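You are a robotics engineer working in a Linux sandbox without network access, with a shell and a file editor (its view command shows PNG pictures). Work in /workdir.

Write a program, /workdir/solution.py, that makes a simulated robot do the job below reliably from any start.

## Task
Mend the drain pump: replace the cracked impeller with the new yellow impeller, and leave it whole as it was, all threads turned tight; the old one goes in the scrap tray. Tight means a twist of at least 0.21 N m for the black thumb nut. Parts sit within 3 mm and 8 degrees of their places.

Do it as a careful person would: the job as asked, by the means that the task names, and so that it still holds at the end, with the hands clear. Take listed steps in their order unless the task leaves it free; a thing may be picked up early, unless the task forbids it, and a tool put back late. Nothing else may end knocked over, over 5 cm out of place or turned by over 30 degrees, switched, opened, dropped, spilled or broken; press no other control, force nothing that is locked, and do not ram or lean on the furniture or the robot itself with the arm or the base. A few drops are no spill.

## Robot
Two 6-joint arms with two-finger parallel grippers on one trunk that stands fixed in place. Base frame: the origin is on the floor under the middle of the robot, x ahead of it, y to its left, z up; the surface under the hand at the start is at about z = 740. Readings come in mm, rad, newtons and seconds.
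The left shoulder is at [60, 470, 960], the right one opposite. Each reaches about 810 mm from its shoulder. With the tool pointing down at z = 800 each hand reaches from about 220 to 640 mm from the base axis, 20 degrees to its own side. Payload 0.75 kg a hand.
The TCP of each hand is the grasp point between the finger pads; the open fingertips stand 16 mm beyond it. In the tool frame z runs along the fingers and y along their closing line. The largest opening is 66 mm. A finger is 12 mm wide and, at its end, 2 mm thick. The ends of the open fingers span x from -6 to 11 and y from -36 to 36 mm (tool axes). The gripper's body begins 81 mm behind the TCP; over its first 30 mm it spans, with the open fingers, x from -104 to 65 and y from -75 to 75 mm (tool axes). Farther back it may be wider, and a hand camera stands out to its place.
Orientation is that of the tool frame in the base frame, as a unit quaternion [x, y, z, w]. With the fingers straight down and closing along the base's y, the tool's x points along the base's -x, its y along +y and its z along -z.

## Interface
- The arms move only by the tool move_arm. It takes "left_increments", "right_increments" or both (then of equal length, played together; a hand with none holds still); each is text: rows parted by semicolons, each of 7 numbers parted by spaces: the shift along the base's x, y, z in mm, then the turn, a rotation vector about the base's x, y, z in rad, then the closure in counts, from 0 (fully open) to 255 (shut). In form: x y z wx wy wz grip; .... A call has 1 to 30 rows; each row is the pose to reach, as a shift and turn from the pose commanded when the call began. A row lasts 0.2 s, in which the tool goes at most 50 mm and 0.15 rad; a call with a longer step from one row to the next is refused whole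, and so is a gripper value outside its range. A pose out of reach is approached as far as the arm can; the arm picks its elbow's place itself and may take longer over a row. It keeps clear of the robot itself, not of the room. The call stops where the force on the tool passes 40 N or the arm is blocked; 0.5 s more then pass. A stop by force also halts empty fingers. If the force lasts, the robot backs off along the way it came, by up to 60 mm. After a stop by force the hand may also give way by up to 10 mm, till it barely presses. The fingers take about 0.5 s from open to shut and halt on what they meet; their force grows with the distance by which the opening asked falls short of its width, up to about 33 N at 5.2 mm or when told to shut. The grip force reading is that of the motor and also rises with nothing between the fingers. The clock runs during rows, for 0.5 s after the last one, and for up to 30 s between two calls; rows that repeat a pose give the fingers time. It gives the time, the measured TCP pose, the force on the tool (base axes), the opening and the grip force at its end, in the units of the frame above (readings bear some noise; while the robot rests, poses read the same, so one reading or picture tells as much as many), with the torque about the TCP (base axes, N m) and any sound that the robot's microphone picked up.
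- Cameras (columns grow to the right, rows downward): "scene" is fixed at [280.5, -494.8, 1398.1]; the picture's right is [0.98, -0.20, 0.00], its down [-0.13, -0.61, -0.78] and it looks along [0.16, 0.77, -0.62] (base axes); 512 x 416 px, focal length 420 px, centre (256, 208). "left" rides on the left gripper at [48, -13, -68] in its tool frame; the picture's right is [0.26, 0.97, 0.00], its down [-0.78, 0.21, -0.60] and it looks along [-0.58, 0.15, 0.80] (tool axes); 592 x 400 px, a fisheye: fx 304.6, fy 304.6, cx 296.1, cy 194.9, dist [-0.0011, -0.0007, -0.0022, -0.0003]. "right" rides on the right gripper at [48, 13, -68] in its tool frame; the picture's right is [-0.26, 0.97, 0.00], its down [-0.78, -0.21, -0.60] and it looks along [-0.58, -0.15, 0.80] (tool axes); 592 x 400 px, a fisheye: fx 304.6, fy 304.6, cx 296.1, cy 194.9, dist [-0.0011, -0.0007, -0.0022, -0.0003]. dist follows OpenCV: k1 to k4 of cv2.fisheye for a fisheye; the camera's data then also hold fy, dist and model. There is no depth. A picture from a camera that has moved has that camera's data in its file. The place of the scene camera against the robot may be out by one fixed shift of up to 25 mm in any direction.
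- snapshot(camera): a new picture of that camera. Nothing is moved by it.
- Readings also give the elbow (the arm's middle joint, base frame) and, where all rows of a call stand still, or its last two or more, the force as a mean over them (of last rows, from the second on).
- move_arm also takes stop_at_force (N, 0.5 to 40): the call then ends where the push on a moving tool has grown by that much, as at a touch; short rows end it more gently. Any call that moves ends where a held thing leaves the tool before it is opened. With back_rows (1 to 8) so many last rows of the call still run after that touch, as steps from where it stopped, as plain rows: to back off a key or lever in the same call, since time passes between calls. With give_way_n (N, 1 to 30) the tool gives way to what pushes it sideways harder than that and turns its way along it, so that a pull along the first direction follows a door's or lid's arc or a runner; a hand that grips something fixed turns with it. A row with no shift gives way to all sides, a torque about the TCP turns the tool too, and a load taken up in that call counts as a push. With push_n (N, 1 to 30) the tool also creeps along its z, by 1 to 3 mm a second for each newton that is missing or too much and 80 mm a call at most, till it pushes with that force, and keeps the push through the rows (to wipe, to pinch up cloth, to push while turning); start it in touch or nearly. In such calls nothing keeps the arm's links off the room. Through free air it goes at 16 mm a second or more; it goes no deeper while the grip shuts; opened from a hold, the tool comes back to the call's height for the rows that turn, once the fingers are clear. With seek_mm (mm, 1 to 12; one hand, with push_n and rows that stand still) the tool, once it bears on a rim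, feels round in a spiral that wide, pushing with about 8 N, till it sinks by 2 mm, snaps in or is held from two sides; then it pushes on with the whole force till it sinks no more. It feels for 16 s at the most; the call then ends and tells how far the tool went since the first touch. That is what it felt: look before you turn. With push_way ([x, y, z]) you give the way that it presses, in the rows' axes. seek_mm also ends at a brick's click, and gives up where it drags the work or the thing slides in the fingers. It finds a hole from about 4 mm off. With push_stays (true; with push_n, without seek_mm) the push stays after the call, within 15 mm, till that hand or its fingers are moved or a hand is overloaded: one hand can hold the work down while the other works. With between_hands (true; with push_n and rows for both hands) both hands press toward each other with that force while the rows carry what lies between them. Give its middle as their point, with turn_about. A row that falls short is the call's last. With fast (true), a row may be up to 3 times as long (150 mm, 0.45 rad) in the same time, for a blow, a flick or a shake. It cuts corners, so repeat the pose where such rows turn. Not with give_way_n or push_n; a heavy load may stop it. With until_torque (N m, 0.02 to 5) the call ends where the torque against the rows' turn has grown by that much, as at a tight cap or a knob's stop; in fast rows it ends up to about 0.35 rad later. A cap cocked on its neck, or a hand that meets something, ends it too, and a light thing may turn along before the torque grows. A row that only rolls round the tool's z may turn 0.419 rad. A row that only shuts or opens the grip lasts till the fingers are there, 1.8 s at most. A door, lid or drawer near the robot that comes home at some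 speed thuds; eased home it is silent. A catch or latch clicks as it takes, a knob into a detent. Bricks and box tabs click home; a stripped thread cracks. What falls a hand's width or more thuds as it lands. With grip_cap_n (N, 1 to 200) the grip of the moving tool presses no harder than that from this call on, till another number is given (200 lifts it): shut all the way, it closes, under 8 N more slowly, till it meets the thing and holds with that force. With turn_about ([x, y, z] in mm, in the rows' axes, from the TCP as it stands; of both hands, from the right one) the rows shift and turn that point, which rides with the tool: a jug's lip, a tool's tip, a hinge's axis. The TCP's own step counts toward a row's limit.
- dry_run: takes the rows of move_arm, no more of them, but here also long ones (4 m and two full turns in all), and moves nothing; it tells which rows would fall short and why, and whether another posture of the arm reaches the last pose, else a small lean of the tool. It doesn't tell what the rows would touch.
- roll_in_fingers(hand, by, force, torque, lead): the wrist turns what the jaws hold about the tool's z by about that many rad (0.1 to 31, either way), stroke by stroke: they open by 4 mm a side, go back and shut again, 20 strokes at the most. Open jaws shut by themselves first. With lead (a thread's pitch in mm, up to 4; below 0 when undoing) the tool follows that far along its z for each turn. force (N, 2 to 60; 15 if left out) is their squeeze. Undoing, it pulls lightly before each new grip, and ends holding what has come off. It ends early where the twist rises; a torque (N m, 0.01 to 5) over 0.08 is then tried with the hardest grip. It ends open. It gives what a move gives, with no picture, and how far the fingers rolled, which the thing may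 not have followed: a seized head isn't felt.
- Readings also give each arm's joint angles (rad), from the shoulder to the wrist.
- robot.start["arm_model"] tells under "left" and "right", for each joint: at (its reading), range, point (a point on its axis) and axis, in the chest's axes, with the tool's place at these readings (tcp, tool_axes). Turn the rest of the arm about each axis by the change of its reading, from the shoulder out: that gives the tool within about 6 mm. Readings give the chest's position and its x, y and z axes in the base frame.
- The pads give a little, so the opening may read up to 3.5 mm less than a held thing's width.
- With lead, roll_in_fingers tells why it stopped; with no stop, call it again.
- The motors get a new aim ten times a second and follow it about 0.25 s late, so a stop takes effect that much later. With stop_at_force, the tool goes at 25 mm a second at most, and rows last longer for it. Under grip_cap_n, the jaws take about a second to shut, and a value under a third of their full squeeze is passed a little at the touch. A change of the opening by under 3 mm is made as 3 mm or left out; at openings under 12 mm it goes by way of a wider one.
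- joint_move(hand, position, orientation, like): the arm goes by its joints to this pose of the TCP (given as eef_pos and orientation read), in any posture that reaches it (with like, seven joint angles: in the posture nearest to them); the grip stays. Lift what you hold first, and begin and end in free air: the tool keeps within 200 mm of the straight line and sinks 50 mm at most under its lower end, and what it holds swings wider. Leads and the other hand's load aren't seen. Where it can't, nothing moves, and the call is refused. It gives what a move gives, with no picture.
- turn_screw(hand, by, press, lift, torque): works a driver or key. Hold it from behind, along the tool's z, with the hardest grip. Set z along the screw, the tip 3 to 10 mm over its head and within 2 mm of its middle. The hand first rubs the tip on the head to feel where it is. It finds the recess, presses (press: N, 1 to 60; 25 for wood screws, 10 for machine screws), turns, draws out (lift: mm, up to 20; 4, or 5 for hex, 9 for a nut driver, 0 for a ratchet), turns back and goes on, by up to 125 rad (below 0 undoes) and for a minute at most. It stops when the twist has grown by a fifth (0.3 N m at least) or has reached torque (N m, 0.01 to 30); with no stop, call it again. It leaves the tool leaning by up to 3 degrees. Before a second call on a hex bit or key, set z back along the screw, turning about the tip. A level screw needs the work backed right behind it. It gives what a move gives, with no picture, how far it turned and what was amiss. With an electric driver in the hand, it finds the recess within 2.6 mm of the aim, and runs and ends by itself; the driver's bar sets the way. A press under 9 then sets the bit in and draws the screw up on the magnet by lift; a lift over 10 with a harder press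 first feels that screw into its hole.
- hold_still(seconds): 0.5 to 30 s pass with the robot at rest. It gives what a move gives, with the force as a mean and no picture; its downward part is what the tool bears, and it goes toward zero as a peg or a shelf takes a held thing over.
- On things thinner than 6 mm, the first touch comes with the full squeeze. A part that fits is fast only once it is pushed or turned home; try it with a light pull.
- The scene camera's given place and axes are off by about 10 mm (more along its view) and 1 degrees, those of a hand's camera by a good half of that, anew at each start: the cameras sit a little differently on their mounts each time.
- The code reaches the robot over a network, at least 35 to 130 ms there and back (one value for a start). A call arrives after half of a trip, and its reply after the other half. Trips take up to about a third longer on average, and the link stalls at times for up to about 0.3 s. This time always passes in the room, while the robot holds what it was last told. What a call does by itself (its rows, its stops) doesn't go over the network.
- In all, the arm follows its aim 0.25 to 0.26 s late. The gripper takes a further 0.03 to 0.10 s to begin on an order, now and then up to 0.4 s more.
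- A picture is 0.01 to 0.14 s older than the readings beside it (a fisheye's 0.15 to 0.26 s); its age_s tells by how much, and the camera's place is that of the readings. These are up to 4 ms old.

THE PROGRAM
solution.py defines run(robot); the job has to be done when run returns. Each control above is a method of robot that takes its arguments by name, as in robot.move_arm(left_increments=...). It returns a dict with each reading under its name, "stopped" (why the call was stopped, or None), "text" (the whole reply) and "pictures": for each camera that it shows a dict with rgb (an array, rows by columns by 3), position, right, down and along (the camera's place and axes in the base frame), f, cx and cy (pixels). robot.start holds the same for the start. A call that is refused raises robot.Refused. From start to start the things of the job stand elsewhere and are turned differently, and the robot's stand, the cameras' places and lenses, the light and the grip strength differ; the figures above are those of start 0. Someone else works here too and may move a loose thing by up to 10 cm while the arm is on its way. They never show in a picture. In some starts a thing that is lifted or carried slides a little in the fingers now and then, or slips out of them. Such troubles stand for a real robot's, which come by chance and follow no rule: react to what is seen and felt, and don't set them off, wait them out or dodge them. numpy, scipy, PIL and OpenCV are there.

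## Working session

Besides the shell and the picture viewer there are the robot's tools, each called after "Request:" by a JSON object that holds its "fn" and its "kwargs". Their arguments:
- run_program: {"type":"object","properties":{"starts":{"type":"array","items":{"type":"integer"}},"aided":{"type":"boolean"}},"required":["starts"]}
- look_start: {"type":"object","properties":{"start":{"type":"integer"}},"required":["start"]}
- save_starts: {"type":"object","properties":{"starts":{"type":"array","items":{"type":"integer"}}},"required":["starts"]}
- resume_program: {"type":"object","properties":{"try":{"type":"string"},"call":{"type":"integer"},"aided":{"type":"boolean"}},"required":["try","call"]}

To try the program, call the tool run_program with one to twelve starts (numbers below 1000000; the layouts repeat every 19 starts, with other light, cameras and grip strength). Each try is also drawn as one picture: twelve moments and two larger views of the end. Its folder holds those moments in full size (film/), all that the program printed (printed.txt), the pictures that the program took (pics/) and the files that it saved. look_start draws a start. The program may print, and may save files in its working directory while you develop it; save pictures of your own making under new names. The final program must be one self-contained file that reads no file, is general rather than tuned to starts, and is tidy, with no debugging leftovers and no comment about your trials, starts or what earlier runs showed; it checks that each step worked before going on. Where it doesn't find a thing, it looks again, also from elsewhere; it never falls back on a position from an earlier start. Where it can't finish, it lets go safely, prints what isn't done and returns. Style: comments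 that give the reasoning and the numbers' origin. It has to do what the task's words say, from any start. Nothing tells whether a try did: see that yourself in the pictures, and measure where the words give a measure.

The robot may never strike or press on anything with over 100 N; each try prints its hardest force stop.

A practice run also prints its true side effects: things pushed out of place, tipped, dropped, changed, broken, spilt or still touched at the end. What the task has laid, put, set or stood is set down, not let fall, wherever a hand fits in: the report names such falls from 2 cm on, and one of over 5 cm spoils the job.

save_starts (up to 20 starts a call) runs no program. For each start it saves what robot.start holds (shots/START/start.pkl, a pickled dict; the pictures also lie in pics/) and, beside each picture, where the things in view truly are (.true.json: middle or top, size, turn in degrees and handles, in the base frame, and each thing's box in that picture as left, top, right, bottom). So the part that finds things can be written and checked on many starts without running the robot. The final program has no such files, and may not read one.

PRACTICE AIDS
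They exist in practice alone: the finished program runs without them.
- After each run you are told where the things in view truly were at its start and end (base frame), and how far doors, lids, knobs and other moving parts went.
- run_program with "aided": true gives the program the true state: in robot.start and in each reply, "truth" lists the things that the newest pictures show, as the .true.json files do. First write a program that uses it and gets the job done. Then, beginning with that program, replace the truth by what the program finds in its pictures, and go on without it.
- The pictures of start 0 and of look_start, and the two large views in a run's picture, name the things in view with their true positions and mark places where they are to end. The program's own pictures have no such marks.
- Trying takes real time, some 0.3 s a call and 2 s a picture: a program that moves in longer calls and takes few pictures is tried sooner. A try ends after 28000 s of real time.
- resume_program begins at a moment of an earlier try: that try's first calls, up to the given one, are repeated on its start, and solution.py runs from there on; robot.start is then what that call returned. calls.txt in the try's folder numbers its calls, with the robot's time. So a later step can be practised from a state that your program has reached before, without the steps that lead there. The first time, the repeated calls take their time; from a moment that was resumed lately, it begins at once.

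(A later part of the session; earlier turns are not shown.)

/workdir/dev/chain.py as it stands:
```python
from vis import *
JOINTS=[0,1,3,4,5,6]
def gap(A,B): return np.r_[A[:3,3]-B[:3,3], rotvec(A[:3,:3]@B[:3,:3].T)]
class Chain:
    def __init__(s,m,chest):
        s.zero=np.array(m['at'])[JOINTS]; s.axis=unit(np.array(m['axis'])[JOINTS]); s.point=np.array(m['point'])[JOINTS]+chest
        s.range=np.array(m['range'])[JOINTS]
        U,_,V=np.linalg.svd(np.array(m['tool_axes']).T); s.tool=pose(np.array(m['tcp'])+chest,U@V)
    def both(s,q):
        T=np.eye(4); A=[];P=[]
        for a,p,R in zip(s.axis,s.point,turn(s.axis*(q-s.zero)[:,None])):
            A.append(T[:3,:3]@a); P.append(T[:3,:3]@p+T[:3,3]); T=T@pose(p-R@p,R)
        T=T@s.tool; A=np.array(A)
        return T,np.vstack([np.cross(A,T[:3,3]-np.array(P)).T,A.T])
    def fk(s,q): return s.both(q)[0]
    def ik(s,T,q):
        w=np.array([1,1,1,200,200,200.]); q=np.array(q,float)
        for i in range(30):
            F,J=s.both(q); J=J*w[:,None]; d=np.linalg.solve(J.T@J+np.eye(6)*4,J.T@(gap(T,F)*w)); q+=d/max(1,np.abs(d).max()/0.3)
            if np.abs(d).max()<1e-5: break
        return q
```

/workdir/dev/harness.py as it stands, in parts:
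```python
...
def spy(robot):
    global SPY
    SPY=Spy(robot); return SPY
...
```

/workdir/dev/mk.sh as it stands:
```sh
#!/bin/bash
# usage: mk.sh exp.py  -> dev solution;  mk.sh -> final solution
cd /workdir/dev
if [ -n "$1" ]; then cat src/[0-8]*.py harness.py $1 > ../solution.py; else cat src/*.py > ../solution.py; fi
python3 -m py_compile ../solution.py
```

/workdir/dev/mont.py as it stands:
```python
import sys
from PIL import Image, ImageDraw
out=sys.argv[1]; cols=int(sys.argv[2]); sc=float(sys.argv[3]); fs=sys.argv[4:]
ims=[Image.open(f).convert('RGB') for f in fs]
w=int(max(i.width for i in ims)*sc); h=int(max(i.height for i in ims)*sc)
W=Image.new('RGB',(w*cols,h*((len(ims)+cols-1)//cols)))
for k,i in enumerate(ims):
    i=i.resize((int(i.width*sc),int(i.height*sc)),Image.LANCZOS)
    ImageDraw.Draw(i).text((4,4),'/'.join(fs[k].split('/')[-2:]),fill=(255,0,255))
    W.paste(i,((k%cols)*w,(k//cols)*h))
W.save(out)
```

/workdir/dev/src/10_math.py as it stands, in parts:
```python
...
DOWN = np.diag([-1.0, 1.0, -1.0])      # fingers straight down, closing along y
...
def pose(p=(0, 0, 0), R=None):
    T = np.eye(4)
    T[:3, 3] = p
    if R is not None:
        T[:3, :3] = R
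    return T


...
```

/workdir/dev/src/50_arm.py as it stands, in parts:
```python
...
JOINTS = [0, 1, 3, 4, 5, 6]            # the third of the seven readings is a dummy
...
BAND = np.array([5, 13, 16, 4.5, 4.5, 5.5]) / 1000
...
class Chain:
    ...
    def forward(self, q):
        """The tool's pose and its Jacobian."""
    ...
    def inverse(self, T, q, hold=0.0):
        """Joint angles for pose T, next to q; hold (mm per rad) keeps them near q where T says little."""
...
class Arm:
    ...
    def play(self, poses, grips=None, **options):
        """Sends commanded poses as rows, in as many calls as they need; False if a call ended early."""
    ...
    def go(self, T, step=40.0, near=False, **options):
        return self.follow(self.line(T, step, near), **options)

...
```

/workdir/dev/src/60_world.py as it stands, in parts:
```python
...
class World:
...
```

```bash
cd /workdir/runs; ls; ls 007_start4 007_start4/film 007_start4/pics; cat 007_start4/log.txt | cut -c1-260; cat 007_start4/calls.txt | cut -c1-200 | tail -20
```

```text
002_start1
003_start3
004_start0
004_start13
004_start18
004_start2
004_start4
004_start6
005_start18
006_start1
006_start5
006_start7
007_start4
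007_start4:
calls.txt
ck_a.pkl
film
film.png
fit
log.txt
obs
pics
printed.txt
solution.py

007_start4/film:
00_0s.png
01_6s.png
02_12s.png
03_17s.png
04_24s.png
05_29s.png
06_39s.png
07_141s.png
08_142s.png
09_166s.png
10_166s.png
11_166s.png

007_start4/pics:
000_left.json
000_left.png
000_right.json
000_right.png
000_scene.json
000_scene.png
006_left.json
006_left.png
009_left.json
009_left.png
013_left.json
013_left.png
016_left.json
016_left.png
020_left.json
020_left.png
023_left.json
023_left.png
028_left.json
028_left.png
039_left.json
039_left.png
049_left.json
049_left.png
053_left.json
053_left.png
054_scene.json
054_scene.png
057_left.json
057_left.png
058_scene.json
058_scene.png
  #1 3.0 move_arm r  p[297.6, -332.1, 1006.7] w66.1 g0.2 F[4.0, 3.5, 0.6] T[0.04, 0.11, -0.07]  
  #2 4.6 move_arm l  p[326.3, 442.8, 981.8] w66.1 g0.1 F[6.5, -2.2, 1.9] T[0.06, 0.05, 0.05]  
  #3 5.8 move_arm l  p[326.0, 442.8, 981.2] w20.3 g0.1 F[4.2, -1.9, 1.8] T[-0.02, 0.09, 0.06]  
  #6 8.1 move_arm l  p[326.0, 442.8, 981.2] w41.5 g0.0 F[3.7, -1.0, -0.8] T[-0.02, 0.04, 0.07]  
  #9 10.4 move_arm l  p[326.0, 442.8, 981.2] w66.1 g0.1 F[2.7, -2.0, -0.3] T[-0.04, -0.07, 0.06]  
    fit/0011_001 share 0.95 n 522 surprise 2.6
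True [ 2.75 -8.96 -3.95  0.   -0.01  0.01]
  #12 13.8 move_arm l  p[447.3, 215.6, 931.4] w66.1 g0.0 F[-6.6, 5.6, -1.2] T[-0.05, -0.02, -0.06]  
go miss [-2.7 -4.4 -8.6] [ 0.46  0.11 -0.34] bias [  2.49   8.06 -14.45   1.85   3.02   2.11]
    fit/0014_002 share 0.98 n 330 surprise 1.4
    meas pump change [-5.51  7.84 -0.13] [-1.77 -1.4  -2.69] at [487.16 196.78 740.  ] [ 0.01 -0.01  2.01]
  #15 17.3 move_arm l  p[470.9, 264.6, 902.6] w66.1 g0.1 F[1.4, -0.9, 2.9] T[0.0, 0.09, 0.08]  
go miss [-2.12 -0.11 -7.  ] [-0.09  1.04  0.01] bias [  3.57   0.98 -17.95  -4.19   4.59   5.02]
    fit/0017_003 share 0.94 n 284 surprise 1.7
    meas pump change [-2.48  0.61 -0.72] [-0.01  0.01 -0.02] at [488.05 196.81 740.  ] [ 0.02 -0.02 -0.03]
  #18 21.1 move_arm l  p[421.7, 200.0, 910.4] w66.1 g0.0 F[6.7, -5.6, -2.0] T[0.0, 0.06, -0.07]  
go miss [-1.03 -0.61 -1.18] [ 0.28 -0.47 -0.22] bias [ -0.31   1.6  -22.35   3.2    9.29  -0.6 ]
    fit/0020_004 share 0.86 n 278 surprise 1.6
    meas pump change [0.25 0.02 0.64] [ 0.03 -0.12 -0.03] at [488.33 196.74 740.  ] [ 0.03 -0.05 -0.17]
err [-0.45  0.22 -0.04  2.29 -0.01 -3.9 ] [0.27 0.52 2.05]
  #21 23.8 move_arm l  p[422.5, 200.4, 910.6] w42.0 g0.0 F[6.1, -3.9, -0.5] T[0.01, 0.04, -0.04]  
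  #22 24.9 move_arm l  p[479.8, 254.1, 891.9] w42.0 g0.0 F[-7.8, 2.2, -0.8] T[0.05, -0.08, 0.05]  
go miss [2.06 0.85 1.46] [-0.35 -0.34  0.53] bias [  2.61   3.27 -22.09   1.32  12.42  -2.51]
    fit/0024_005 share 0.92 n 339 surprise 1.0
    meas pump change [-0.33  0.2  -0.1 ] [-0.02  0.07 -0.03] at [488.33 196.8  740.  ] [ 0.04 -0.05 -0.24]
  #25 27.1 move_arm l  p[479.0, 253.5, 892.4] w42.0 g0.0 F[-7.9, 5.2, -0.9] T[0.09, -0.11, 0.08]  
  #26 28.1 move_arm l  p[477.8, 252.8, 887.5] w42.0 g0.0 F[8.4, -3.7, -0.5] T[0.0, 0.1, -0.07]  
  #27 29.1 move_arm l  p[480.5, 250.3, 894.1] w42.0 g0.1 F[0.9, -0.4, -3.5] T[0.08, 0.03, -0.12]  
  #28 30.1 move_arm l  p[477.2, 255.6, 887.6] w42.0 g0.1 F[7.5, -6.0, -1.3] T[0.0, 0.1, 0.12]  
  #29 31.1 move_arm l  p[480.3, 252.8, 892.7] w42.0 g0.1 F[-7.4, 4.3, -0.6] T[0.01, -0.06, -0.11]  
  #30 32.0 move_arm l  p[476.5, 253.5, 888.9] w42.0 g0.0 F[8.1, -4.0, 0.3] T[0.05, 0.05, 0.05]  
False
settle miss [-1.92 -0.01 -1.93] [-0.06  0.47  0.15] bias [ -1.88  -2.44 -22.63   1.42  11.61  -4.3 ]
  #31 33.2 move_arm l  p[476.8, 254.6, 865.8] w42.0 g0.0 F[1.1, -1.0, 2.7] T[-0.01, 0.07, 0.02]  
go miss [-1.63  1.32 -1.07] [ 0.12 -0.02 -0.39] bias [ -1.88   0.25 -29.63   2.57  15.51  -0.44]
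    fit/0033_006 share 0.88 n 358 surprise 0.9
    meas pump change [ 0.17 -0.17 -0.06] [ 0.05 -0.01 -0.04] at [488.39 196.74 740.  ] [ 0.04 -0.05 -0.2 ]
seen miss [-1.19  1.28 -1.09] [ 0.17 -0.   -0.38] bias [ -1.88   0.25 -29.63   2.57  15.51  -0.44]
  #34 35.5 move_arm l  p[478.0, 252.7, 864.4] w42.0 g0.0 F[0.7, 1.4, 2.2] T[0.06, -0.02, -0.11]  
  #35 36.5 move_arm l  p[481.2, 252.8, 870.1] w42.0 g0.0 F[-7.5, 5.0, 0.4] T[-0.08, -0.04, 0.09]  
  #36 37.5 move_arm l  p[475.9, 253.8, 864.9] w42.0 g0.1 F[8.4, -4.0, -1.6] T[0.08, -0.02, 0.05]  
  #37 38.5 move_arm l  p[481.2, 251.5, 871.2] w42.0 g0.1 F[-1.0, 0.5, -3.0] T[-0.01, 0.09, 0.01]  
  #38 39.5 move_arm l  p[473.0, 254.4, 863.9] w42.0 g0.1 F[1.2, -1.4, 2.9] T[0.03, -0.03, -0.07]  
  #39 40.5 move_arm l  p[483.6, 252.3, 870.3] w42.0 g0.0 F[-7.2, 4.9, 1.2] T[-0.05, 0.02, 0.0]  
False
settle miss [ 5.52 -0.85  3.4 ] [-0.28 -0.7  -0.34] bias [ -1.97  -0.92 -17.02   2.52  10.57   0.94]
== checkpoint a call 39 t 40.5
  #40 41.7 move_arm l  p[483.9, 253.2, 870.2] w26.7 g32.7 F[-7.9, 2.6, 0.4] T[0.09, -0.05, 0.04]  
shut miss [5.82 0.05 3.29] [-0.16 -0.7  -0.46] bias [ -1.97  -0.92 -17.02   2.52  10.57   0.94]
    fit/0042_007 share 0.86 n 319 surprise 0.7
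    meas pump change [-0.14  0.03 -0.13] [ 0.01  0.   -0.02] at [488.44 196.73 740.  ] [ 0.04 -0.05 -0.19]
seen miss [ 5.73 -0.03  3.17] [-0.15 -0.7  -0.46] bias [ -1.97  -0.92 -17.02   2.52  10.57   0.94]
  #43 43.9 move_arm l  p[484.2, 253.3, 870.3] w35.7 g0.1 F[-7.5, 3.3, -0.4] T[-0.02, 0.05, 0.0]  
  #44 141.4 roll_in_fingers l {'hand': 'left', 'by': -12, 'force': 25, 'lead': -1.0} p[479.7, 256.4, 844.9] w65.5 g0.0 F[-3.2, 1.8, 1.0] T[0.01, -0.08, -0.14]  ['fingers rolled: -1.082', 'strokes: 5']
rolled miss [  1.64   3.29 -22.  ] [  0.26   0.78 144.94] bias [0. 0. 0. 0. 0. 0.]
[0.48, 0.543, 0.0, 1.518, -0.026, 1.077, 3.06] ['stopped', 'text', 'clock', 'fingers rolled', 'strokes', 'truth', 'pictures']
  #47 166.1 roll_in_fingers l {'hand': 'left', 'by': -12, 'force': 25, 'lead': -1.0} p[477.6, 253.4, 843.5] w21.2 g22.7 F[-3.1, -0.3, -0.6] T[0.2, -0.19, 0.03] the arm has no room for the strokes ['fingers rolled: -0.052', 'strokes: 3', 'stopped: the arm has n
rolled miss [ -0.36   0.25 -23.26] [  0.51   2.31 145.44] bias [0. 0. 0. 0. 0. 0.]
[0.48, 0.543, 0.0, 1.524, -0.003, 1.072, 3.058] ['stopped', 'text', 'clock', 'fingers rolled', 'strokes', 'truth', 'pictures']
30 32.0 s move_arm
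31 33.2 s move_arm
32 34.4 s hold_still
33 34.5 s snapshot
34 35.5 s move_arm
35 36.5 s move_arm
36 37.5 s move_arm
37 38.5 s move_arm
38 39.5 s move_arm
39 40.5 s move_arm
40 41.7 s move_arm
41 42.8 s hold_still
42 42.8 s snapshot
43 43.9 s move_arm
44 141.4 s roll_in_fingers
45 141.4 s snapshot
46 141.5 s snapshot
47 166.1 s roll_in_fingers
48 166.2 s snapshot
49 166.2 s snapshot
```

View /workdir/runs/007_start4/film.png

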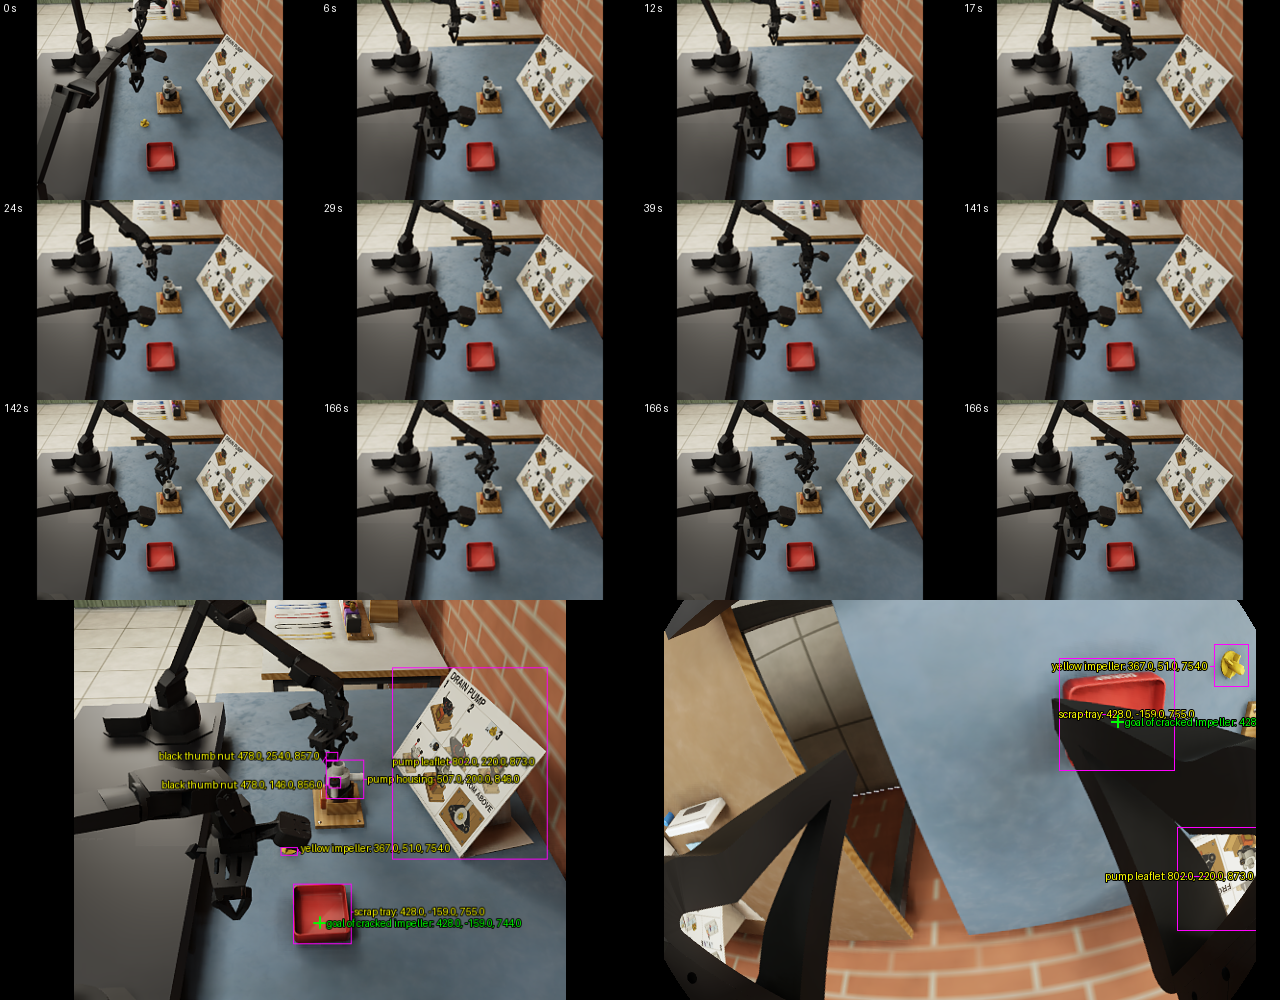

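```bash
cd /workdir/runs/007_start4; python3 /workdir/dev/mont.py /tmp/m.png 2 1 pics/039_left.png pics/049_left.png pics/053_left.png pics/057_left.png; cat printed.txt | head -50
```

```text
(no output)
```

View /tmp/m.png

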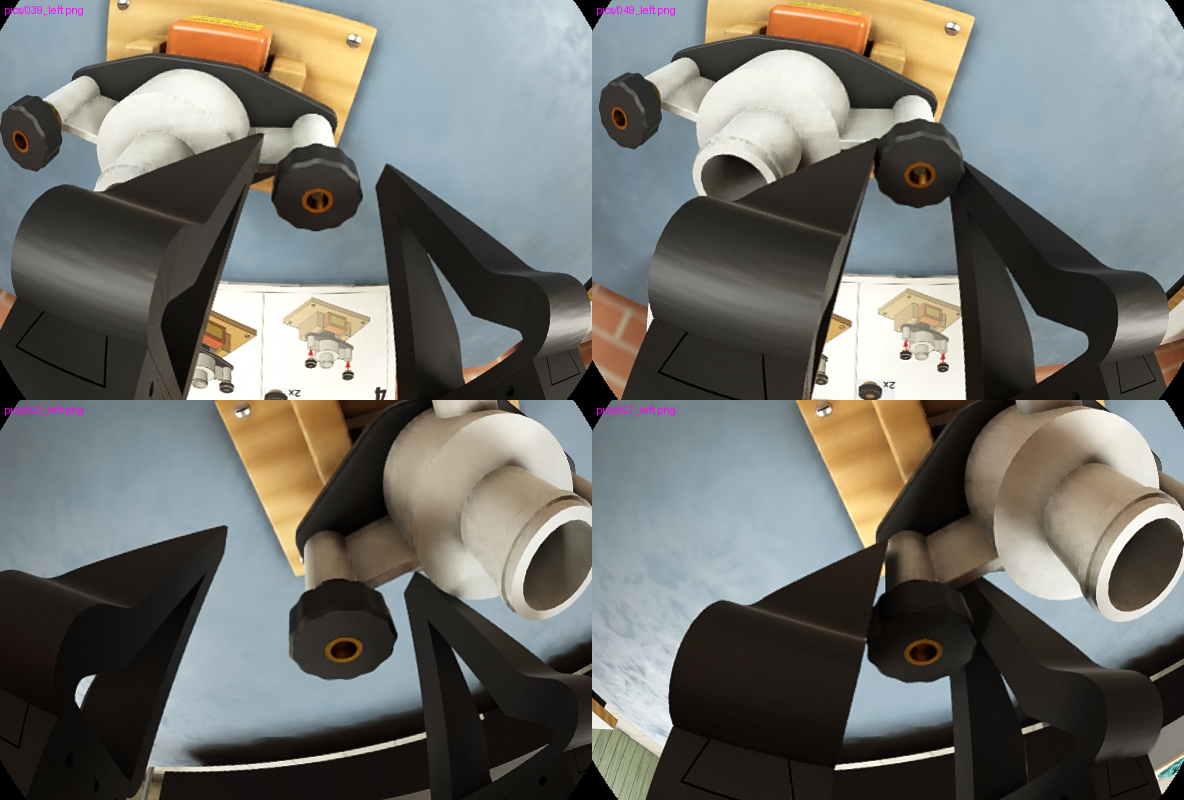

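```bash
cd /workdir; cat runs/006_start1/solution.py | head -80; cat dev/fr1.py; cd dev; python3 fr1.py 2>&1 | head -150
```

```text
import numpy as np, cv2, pickle, os, time
from scipy.spatial.transform import Rotation as Rot
np.set_printoptions(precision=2, suppress=True, linewidth=160)
DOWN = np.diag([-1.0, 1.0, -1.0])
def Rz(a): return Rot.from_rotvec([0,0,a]).as_matrix()
def Ry(a): return Rot.from_rotvec([0,a,0]).as_matrix()
def Rx(a): return Rot.from_rotvec([a,0,0]).as_matrix()
def rv(R): return Rot.from_matrix(R).as_rotvec()
LOG=[]
class Arm:
    def __init__(s, robot, side):
        s.robot=robot; s.side=side; s.grip=0; s.take(robot.start)
    def take(s, r):
        s.r=r
        s.p=np.array(r[s.side+'_eef_pos'],float); s.R=Rot.from_quat(r[s.side+'_orientation']).as_matrix()
        s.w=r[s.side+'_gripper_width']; s.f=np.array(r[s.side+'_force']); s.t=np.array(r[s.side+'_torque'])
        return r
    def rows(s, rows, **kw):
        txt='; '.join(' '.join('%.4f'%v for v in r[:6])+' %d'%r[6] for r in rows)
        r=s.take(s.robot.move_arm(**{s.side+'_increments':txt}, **kw))
        return r
    def rel(s, d=(0,0,0), w=(0,0,0), grip=None, step=30., astep=0.12, hold=0, **kw):
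        if grip is not None: s.grip=grip
        d=np.array(d,float); w=np.array(w,float)
        n=int(max(1,np.ceil(np.linalg.norm(d)/step),np.ceil(np.linalg.norm(w)/astep)))
        rows=[list(d*(i+1)/n)+list(w*(i+1)/n)+[s.grip] for i in range(n)]
        rows+= [rows[-1]]*hold
        return s.rows(rows, **kw)
    def goto(s,p,R=None,it=1,**kw):
        for i in range(it):
            r=s.rel(np.array(p)-s.p, (0,0,0) if R is None else rv(R@s.R.T), **kw)
        return r
    def say(s,tag=''):
        print(tag,'t=%.1f'%s.r['clock'],'p',s.p,'rot',np.degrees(rv(s.R@DOWN.T)),'w',s.w,'F',s.f,'T',s.t,'stop',s.r['stopped'],'q',s.r[s.side+'_joint angles'])
    def snap(s,tag,cam=None):
        r=s.robot.snapshot(camera=cam or s.side)
        pic=r['pictures'][cam or s.side]
        pickle.dump(dict(pic=pic,p=s.p,R=s.R,r={k:v for k,v in s.r.items() if k!='pictures'},truth=r.get('truth')),open(tag+'.pkl','wb'))
        cv2.imwrite(tag+'.png',pic['rgb'][:,:,::-1])
        return pic
import sys; sys.path.insert(0,'/workdir/dev')
from chain import *
def run(robot):
    L=Arm(robot,'left'); R=Arm(robot,'right'); log=[]
    for A,tg in ((R,[300,-380,900]),(L,[400,400,900])):
        ch=Chain(robot.start['arm_model'][A.side],np.array([0,0,960.]))
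        A.take(robot.start)
        C=pose(A.p,A.R)
        def to(T,tag,hold=0,step=30):
            nonlocal C
            g=gap(T,C); A.rel(g[:3],g[3:],hold=hold,step=step); C=T
            log.append(dict(side=A.side,tag=tag,C=C,r={k:v for k,v in A.r.items() if k!='pictures'}))
        for rep,t in enumerate([tg,[580,470*np.sign(tg[1])-170*np.sign(tg[1]),930]]):
            if rep and A is R: break
            to(pose(t,DOWN),'start')
            q=ch.ik(C,np.array(A.r[A.side+'_joint angles'])[JOINTS])
            for k,n in ((0.04,1),(-0.008,10),(0.008,10),(-0.004,16)):
                for i in range(n):
                    q=q+k*np.array([1,-1,1,1,-1,1]); to(ch.fk(q),'step%d'%rep)
            for i in range(3):
                A.take(robot.hold_still(seconds=1)); log.append(dict(side=A.side,tag='still',C=C,r={k:v for k,v in A.r.items() if k!='pictures'}))
    pickle.dump((robot.start['arm_model'],log),open('log.pkl','wb'))
from chain import *
import pickle,sys,glob
np.set_printoptions(precision=1, suppress=True, linewidth=180)
im=np.full((1500,1800,3),255,np.uint8)
for row,s in enumerate((1,5,7)):
    m,log=pickle.load(open(f'../runs/006_start{s}/log.pkl','rb'))
    for side in ('right','left'):
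        ch=Chain(m[side],np.array([0,0,960.])); E=[];TA=[];Q=[]
        for o in log:
            if o['side']!=side: continue
            r=o['r']; qr=np.array(r[side+'_joint angles'])[JOINTS]
            q=ch.ik(pose(r[side+'_eef_pos'],Rotation.from_quat(r[side+'_orientation']).as_matrix()),qr)
            qc=ch.ik(o['C'],qr); J=ch.both(q)[1]
            tau=J.T@np.r_[np.array(r[side+'_force'])/1000,np.array(r[side+'_torque'])]
            E.append(qc-q); TA.append(tau); Q.append(q-qr)
        E=np.array(E); TA=np.array(TA)
        K=[np.polyfit(E[:,j],TA[:,j],1) for j in range(6)]
        print(s,side,'K',np.array([k[0] for k in K]),'e0 mrad',np.array([-k[1]/k[0]*1000 for k in K]),'res mrad',np.array([np.std(TA[:,j]-np.polyval(K[j],E[:,j]))/abs(K[j][0])*1000 for j in range(6)]),'q-qr',np.mean(Q,0)*1000,np.std(Q,0)*1000)
        for j in range(6):
            x0=(0 if side=='right' else 600); y0=row*500+j*80+45
            cv2.line(im,(x0,y0),(x0+len(E)*14,y0),(200,200,200),1)
            for A,c in ((E[:,j],(0,0,255)),(-TA[:,j]/[80,80,80,10,10,10][j],(255,0,0))):
                cv2.polylines(im,[np.column_stack([x0+np.arange(len(E))*14,y0-A*1500]).astype(np.int32)],False,c,1,cv2.LINE_AA)
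            cv2.putText(im,'j%d %.0f..%.0f'%(j+1,np.percentile(E[:,j],8)*1000,np.percentile(E[:,j],92)*1000),(x0,y0-22),0,.45,(0,0,0),1)
cv2.imwrite('/tmp/m.png',im)
1 right K [ -31.3   47.9 -195.6  -42.6  162.    -9.4] e0 mrad [ 17.3  26.6   0.3 -19.5 -28.3  27.8] res mrad [6.4 3.4 2.8 4.4 4.4 7.4] q-qr [ 0.2 -0.1 -0.1 -0.2  0.4  0.1] [0.8 0.8 1.  0.9 1.2 1.5]
1 left K [ -30.6   31.8 -151.   -29.8   66.8   -9.4] e0 mrad [ -0.6  -4.7 -16.1  -4.1   0.3   4.3] res mrad [ 9.9 19.9  9.7  5.6 23.3  5.4] q-qr [-0.1 -0.1  0.  -0.1 -0.1  0. ] [0.7 1.  1.4 0.8 1.5 1.2]
5 right K [ -29.2   26.4 -179.1  -45.9   67.3   -7.1] e0 mrad [ 15.2  20.1  -1.6 -20.5 -25.4  30.1] res mrad [ 5.9  5.6  4.4  4.3 11.5 11.5] q-qr [-0.4  1.  -0.8  0.2  0.  -0.5] [0.8 0.7 0.7 1.  1.2 1.3]
5 left K [-30.   37.1 -93.8 -23.3  35.6  -3.5] e0 mrad [  8.3  -5.1 -17.  -11.4  -7.8  18.7] res mrad [ 8.4 16.3 20.6  6.3 46.7 19.2] q-qr [-0.1  0.2 -0.3  0.1  0.2  0.2] [0.8 1.  1.5 1.  1.3 1. ]
7 right K [ -35.2   31.2 -198.5  -54.   158.2  -15. ] e0 mrad [ 16.2  25.1  -3.9 -20.4 -25.2  27.4] res mrad [4.1 5.4 2.6 3.  3.8 3.8] q-qr [-0.  -0.2  0.2  0.2 -0.1 -0.2] [0.9 1.  0.9 0.9 0.8 1.4]
7 left K [-27.6  29.3 -83.2 -20.8  20.7  -6.3] e0 mrad [  6.3  -5.8 -18.8  -5.8  -4.8   8.5] res mrad [ 7.2 19.9 22.3  6.8 75.7  9.6] q-qr [ 0.3 -0.1  0.2  0.2  0.   0.4] [0.7 1.1 1.6 1.1 1.4 1.2]
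```

View /tmp/m.png

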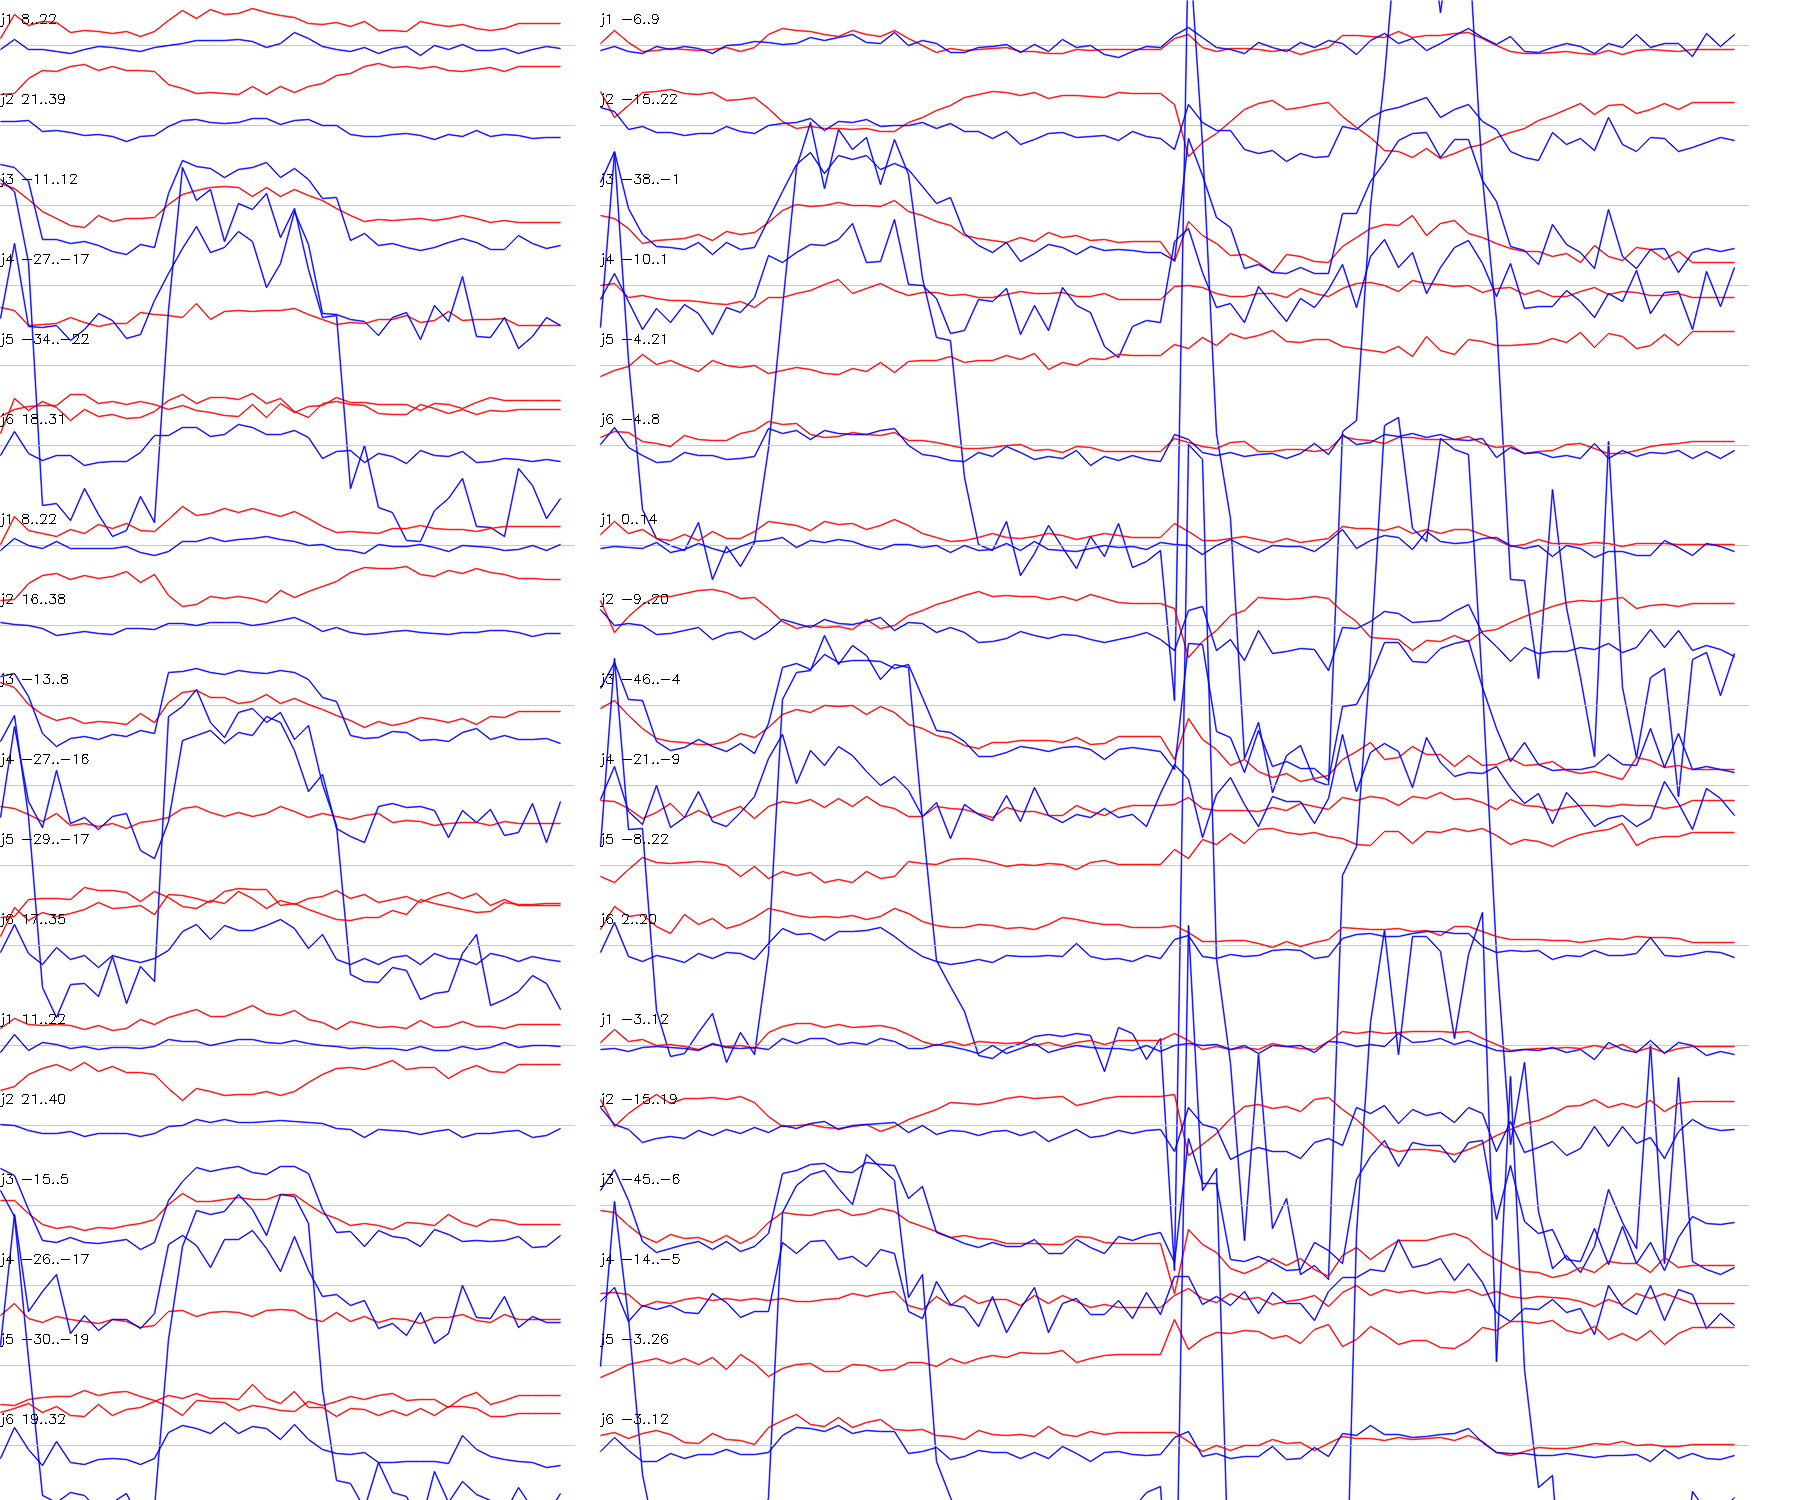

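```bash
cd /workdir/dev; cat ../runs/007_start4/pics/039_left.json; echo; cat > e2.py <<'E'
def run(robot):
    robot=spy(robot)
    w=World(robot); L,R=w.left,w.right
    R.go(pose([300,-330,1000],DOWN))
    G=pose([480,200,940],DOWN)
    L.go(G)
    ch=L.chain; D=[]
    q0=ch.inverse(L.command,L.q)
    def to(qs,tag):
        L.play([ch.forward(q)[0] for q in qs]); D.append((tag,qs[-1],L.q.copy(),np.array(L.reply['left_joint angles'])[JOINTS],L.read.copy(),L.force,L.torque))
    m=np.array([0,0,0,1,1,1])/1000
    for k in list(range(0,24,2))+list(range(24,-12,-1))+list(range(-12,12,1)):
        to([q0+k*m]*2,'wrist')
    to([q0]*2,'wrist')
    rng=np.random.default_rng(0)
    for name,a0,a1,hold in (('none',0,0,1),('d1',1.5,0.4,1),('d2',1.5,0.4,2),('d3',1.2,0.0,1)):
        for rep in range(5):
            d=rng.choice([-1,1],6)*0.03
            to([q0+d]*2,'away')
            n=(26 if name!='none' else 2)//hold
            to([q0+BAND*[1,1,-1,1,1,1]*a*(-1)**i for i,a in enumerate(np.linspace(a0,a1,n)) for _ in range(hold)]+[q0]*2,name)
    m=np.array([1,1,1,0,0,0])/1000
    for k in list(range(0,40,2))+list(range(40,-20,-2)):
        to([q0+k*m]*2,'arm')
    pickle.dump((q0,D),open('D.pkl','wb'))
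E
./mk.sh e2.py
```

```text
{"position": [426.9, 238.9, 931.5], "right": [-0.289, 0.957, 0.0256], "down": [0.755, 0.2114, 0.6207], "along": [0.5886, 0.1988, -0.7836], "f": 304.6, "cx": 296.1, "cy": 194.9, "fy": 304.6, "dist": [-0.0011, -0.0007, -0.0022, -0.0003], "model": "fisheye", "age_s": 0.193}
```

Request:
{"fn": "run_program", "kwargs": {"starts": [4], "aided": true}}

```text
start 4: the program ran to its end; ended at 245 s after 165 calls; force stops 0; side effects: none; picture: runs/008_start4/film.png
truly, at the start (base frame, mm): yellow impeller middle [367.0, 51.0, 754.0], turned 63.0 degrees; pump housing middle [506.0, 200.0, 846.0], turned -90.0 degrees; black thumb nut middle [478.0, 254.0, 856.0], turned -90.0 degrees; black thumb nut middle [478.0, 146.0, 856.0], turned -90.0 degrees; drain scrap top [428.0, -159.0, 744.0], turned -90.0 degrees; scrap tray middle [428.0, -159.0, 755.0], turned -90.0 degrees
truly, at the end (base frame, mm): yellow impeller middle [367.0, 51.0, 754.0], turned 63.0 degrees; pump housing middle [506.0, 200.0, 846.0], turned -90.0 degrees; black thumb nut middle [478.0, 254.0, 856.0], turned -90.0 degrees; black thumb nut middle [478.0, 146.0, 856.0], turned -90.0 degrees; drain scrap top [428.0, -159.0, 744.0], turned -90.0 degrees; pump leaflet middle [802.0, 220.0, 873.0], turned -77.0 degrees; scrap tray middle [428.0, -159.0, 755.0], turned -90.0 degrees
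```

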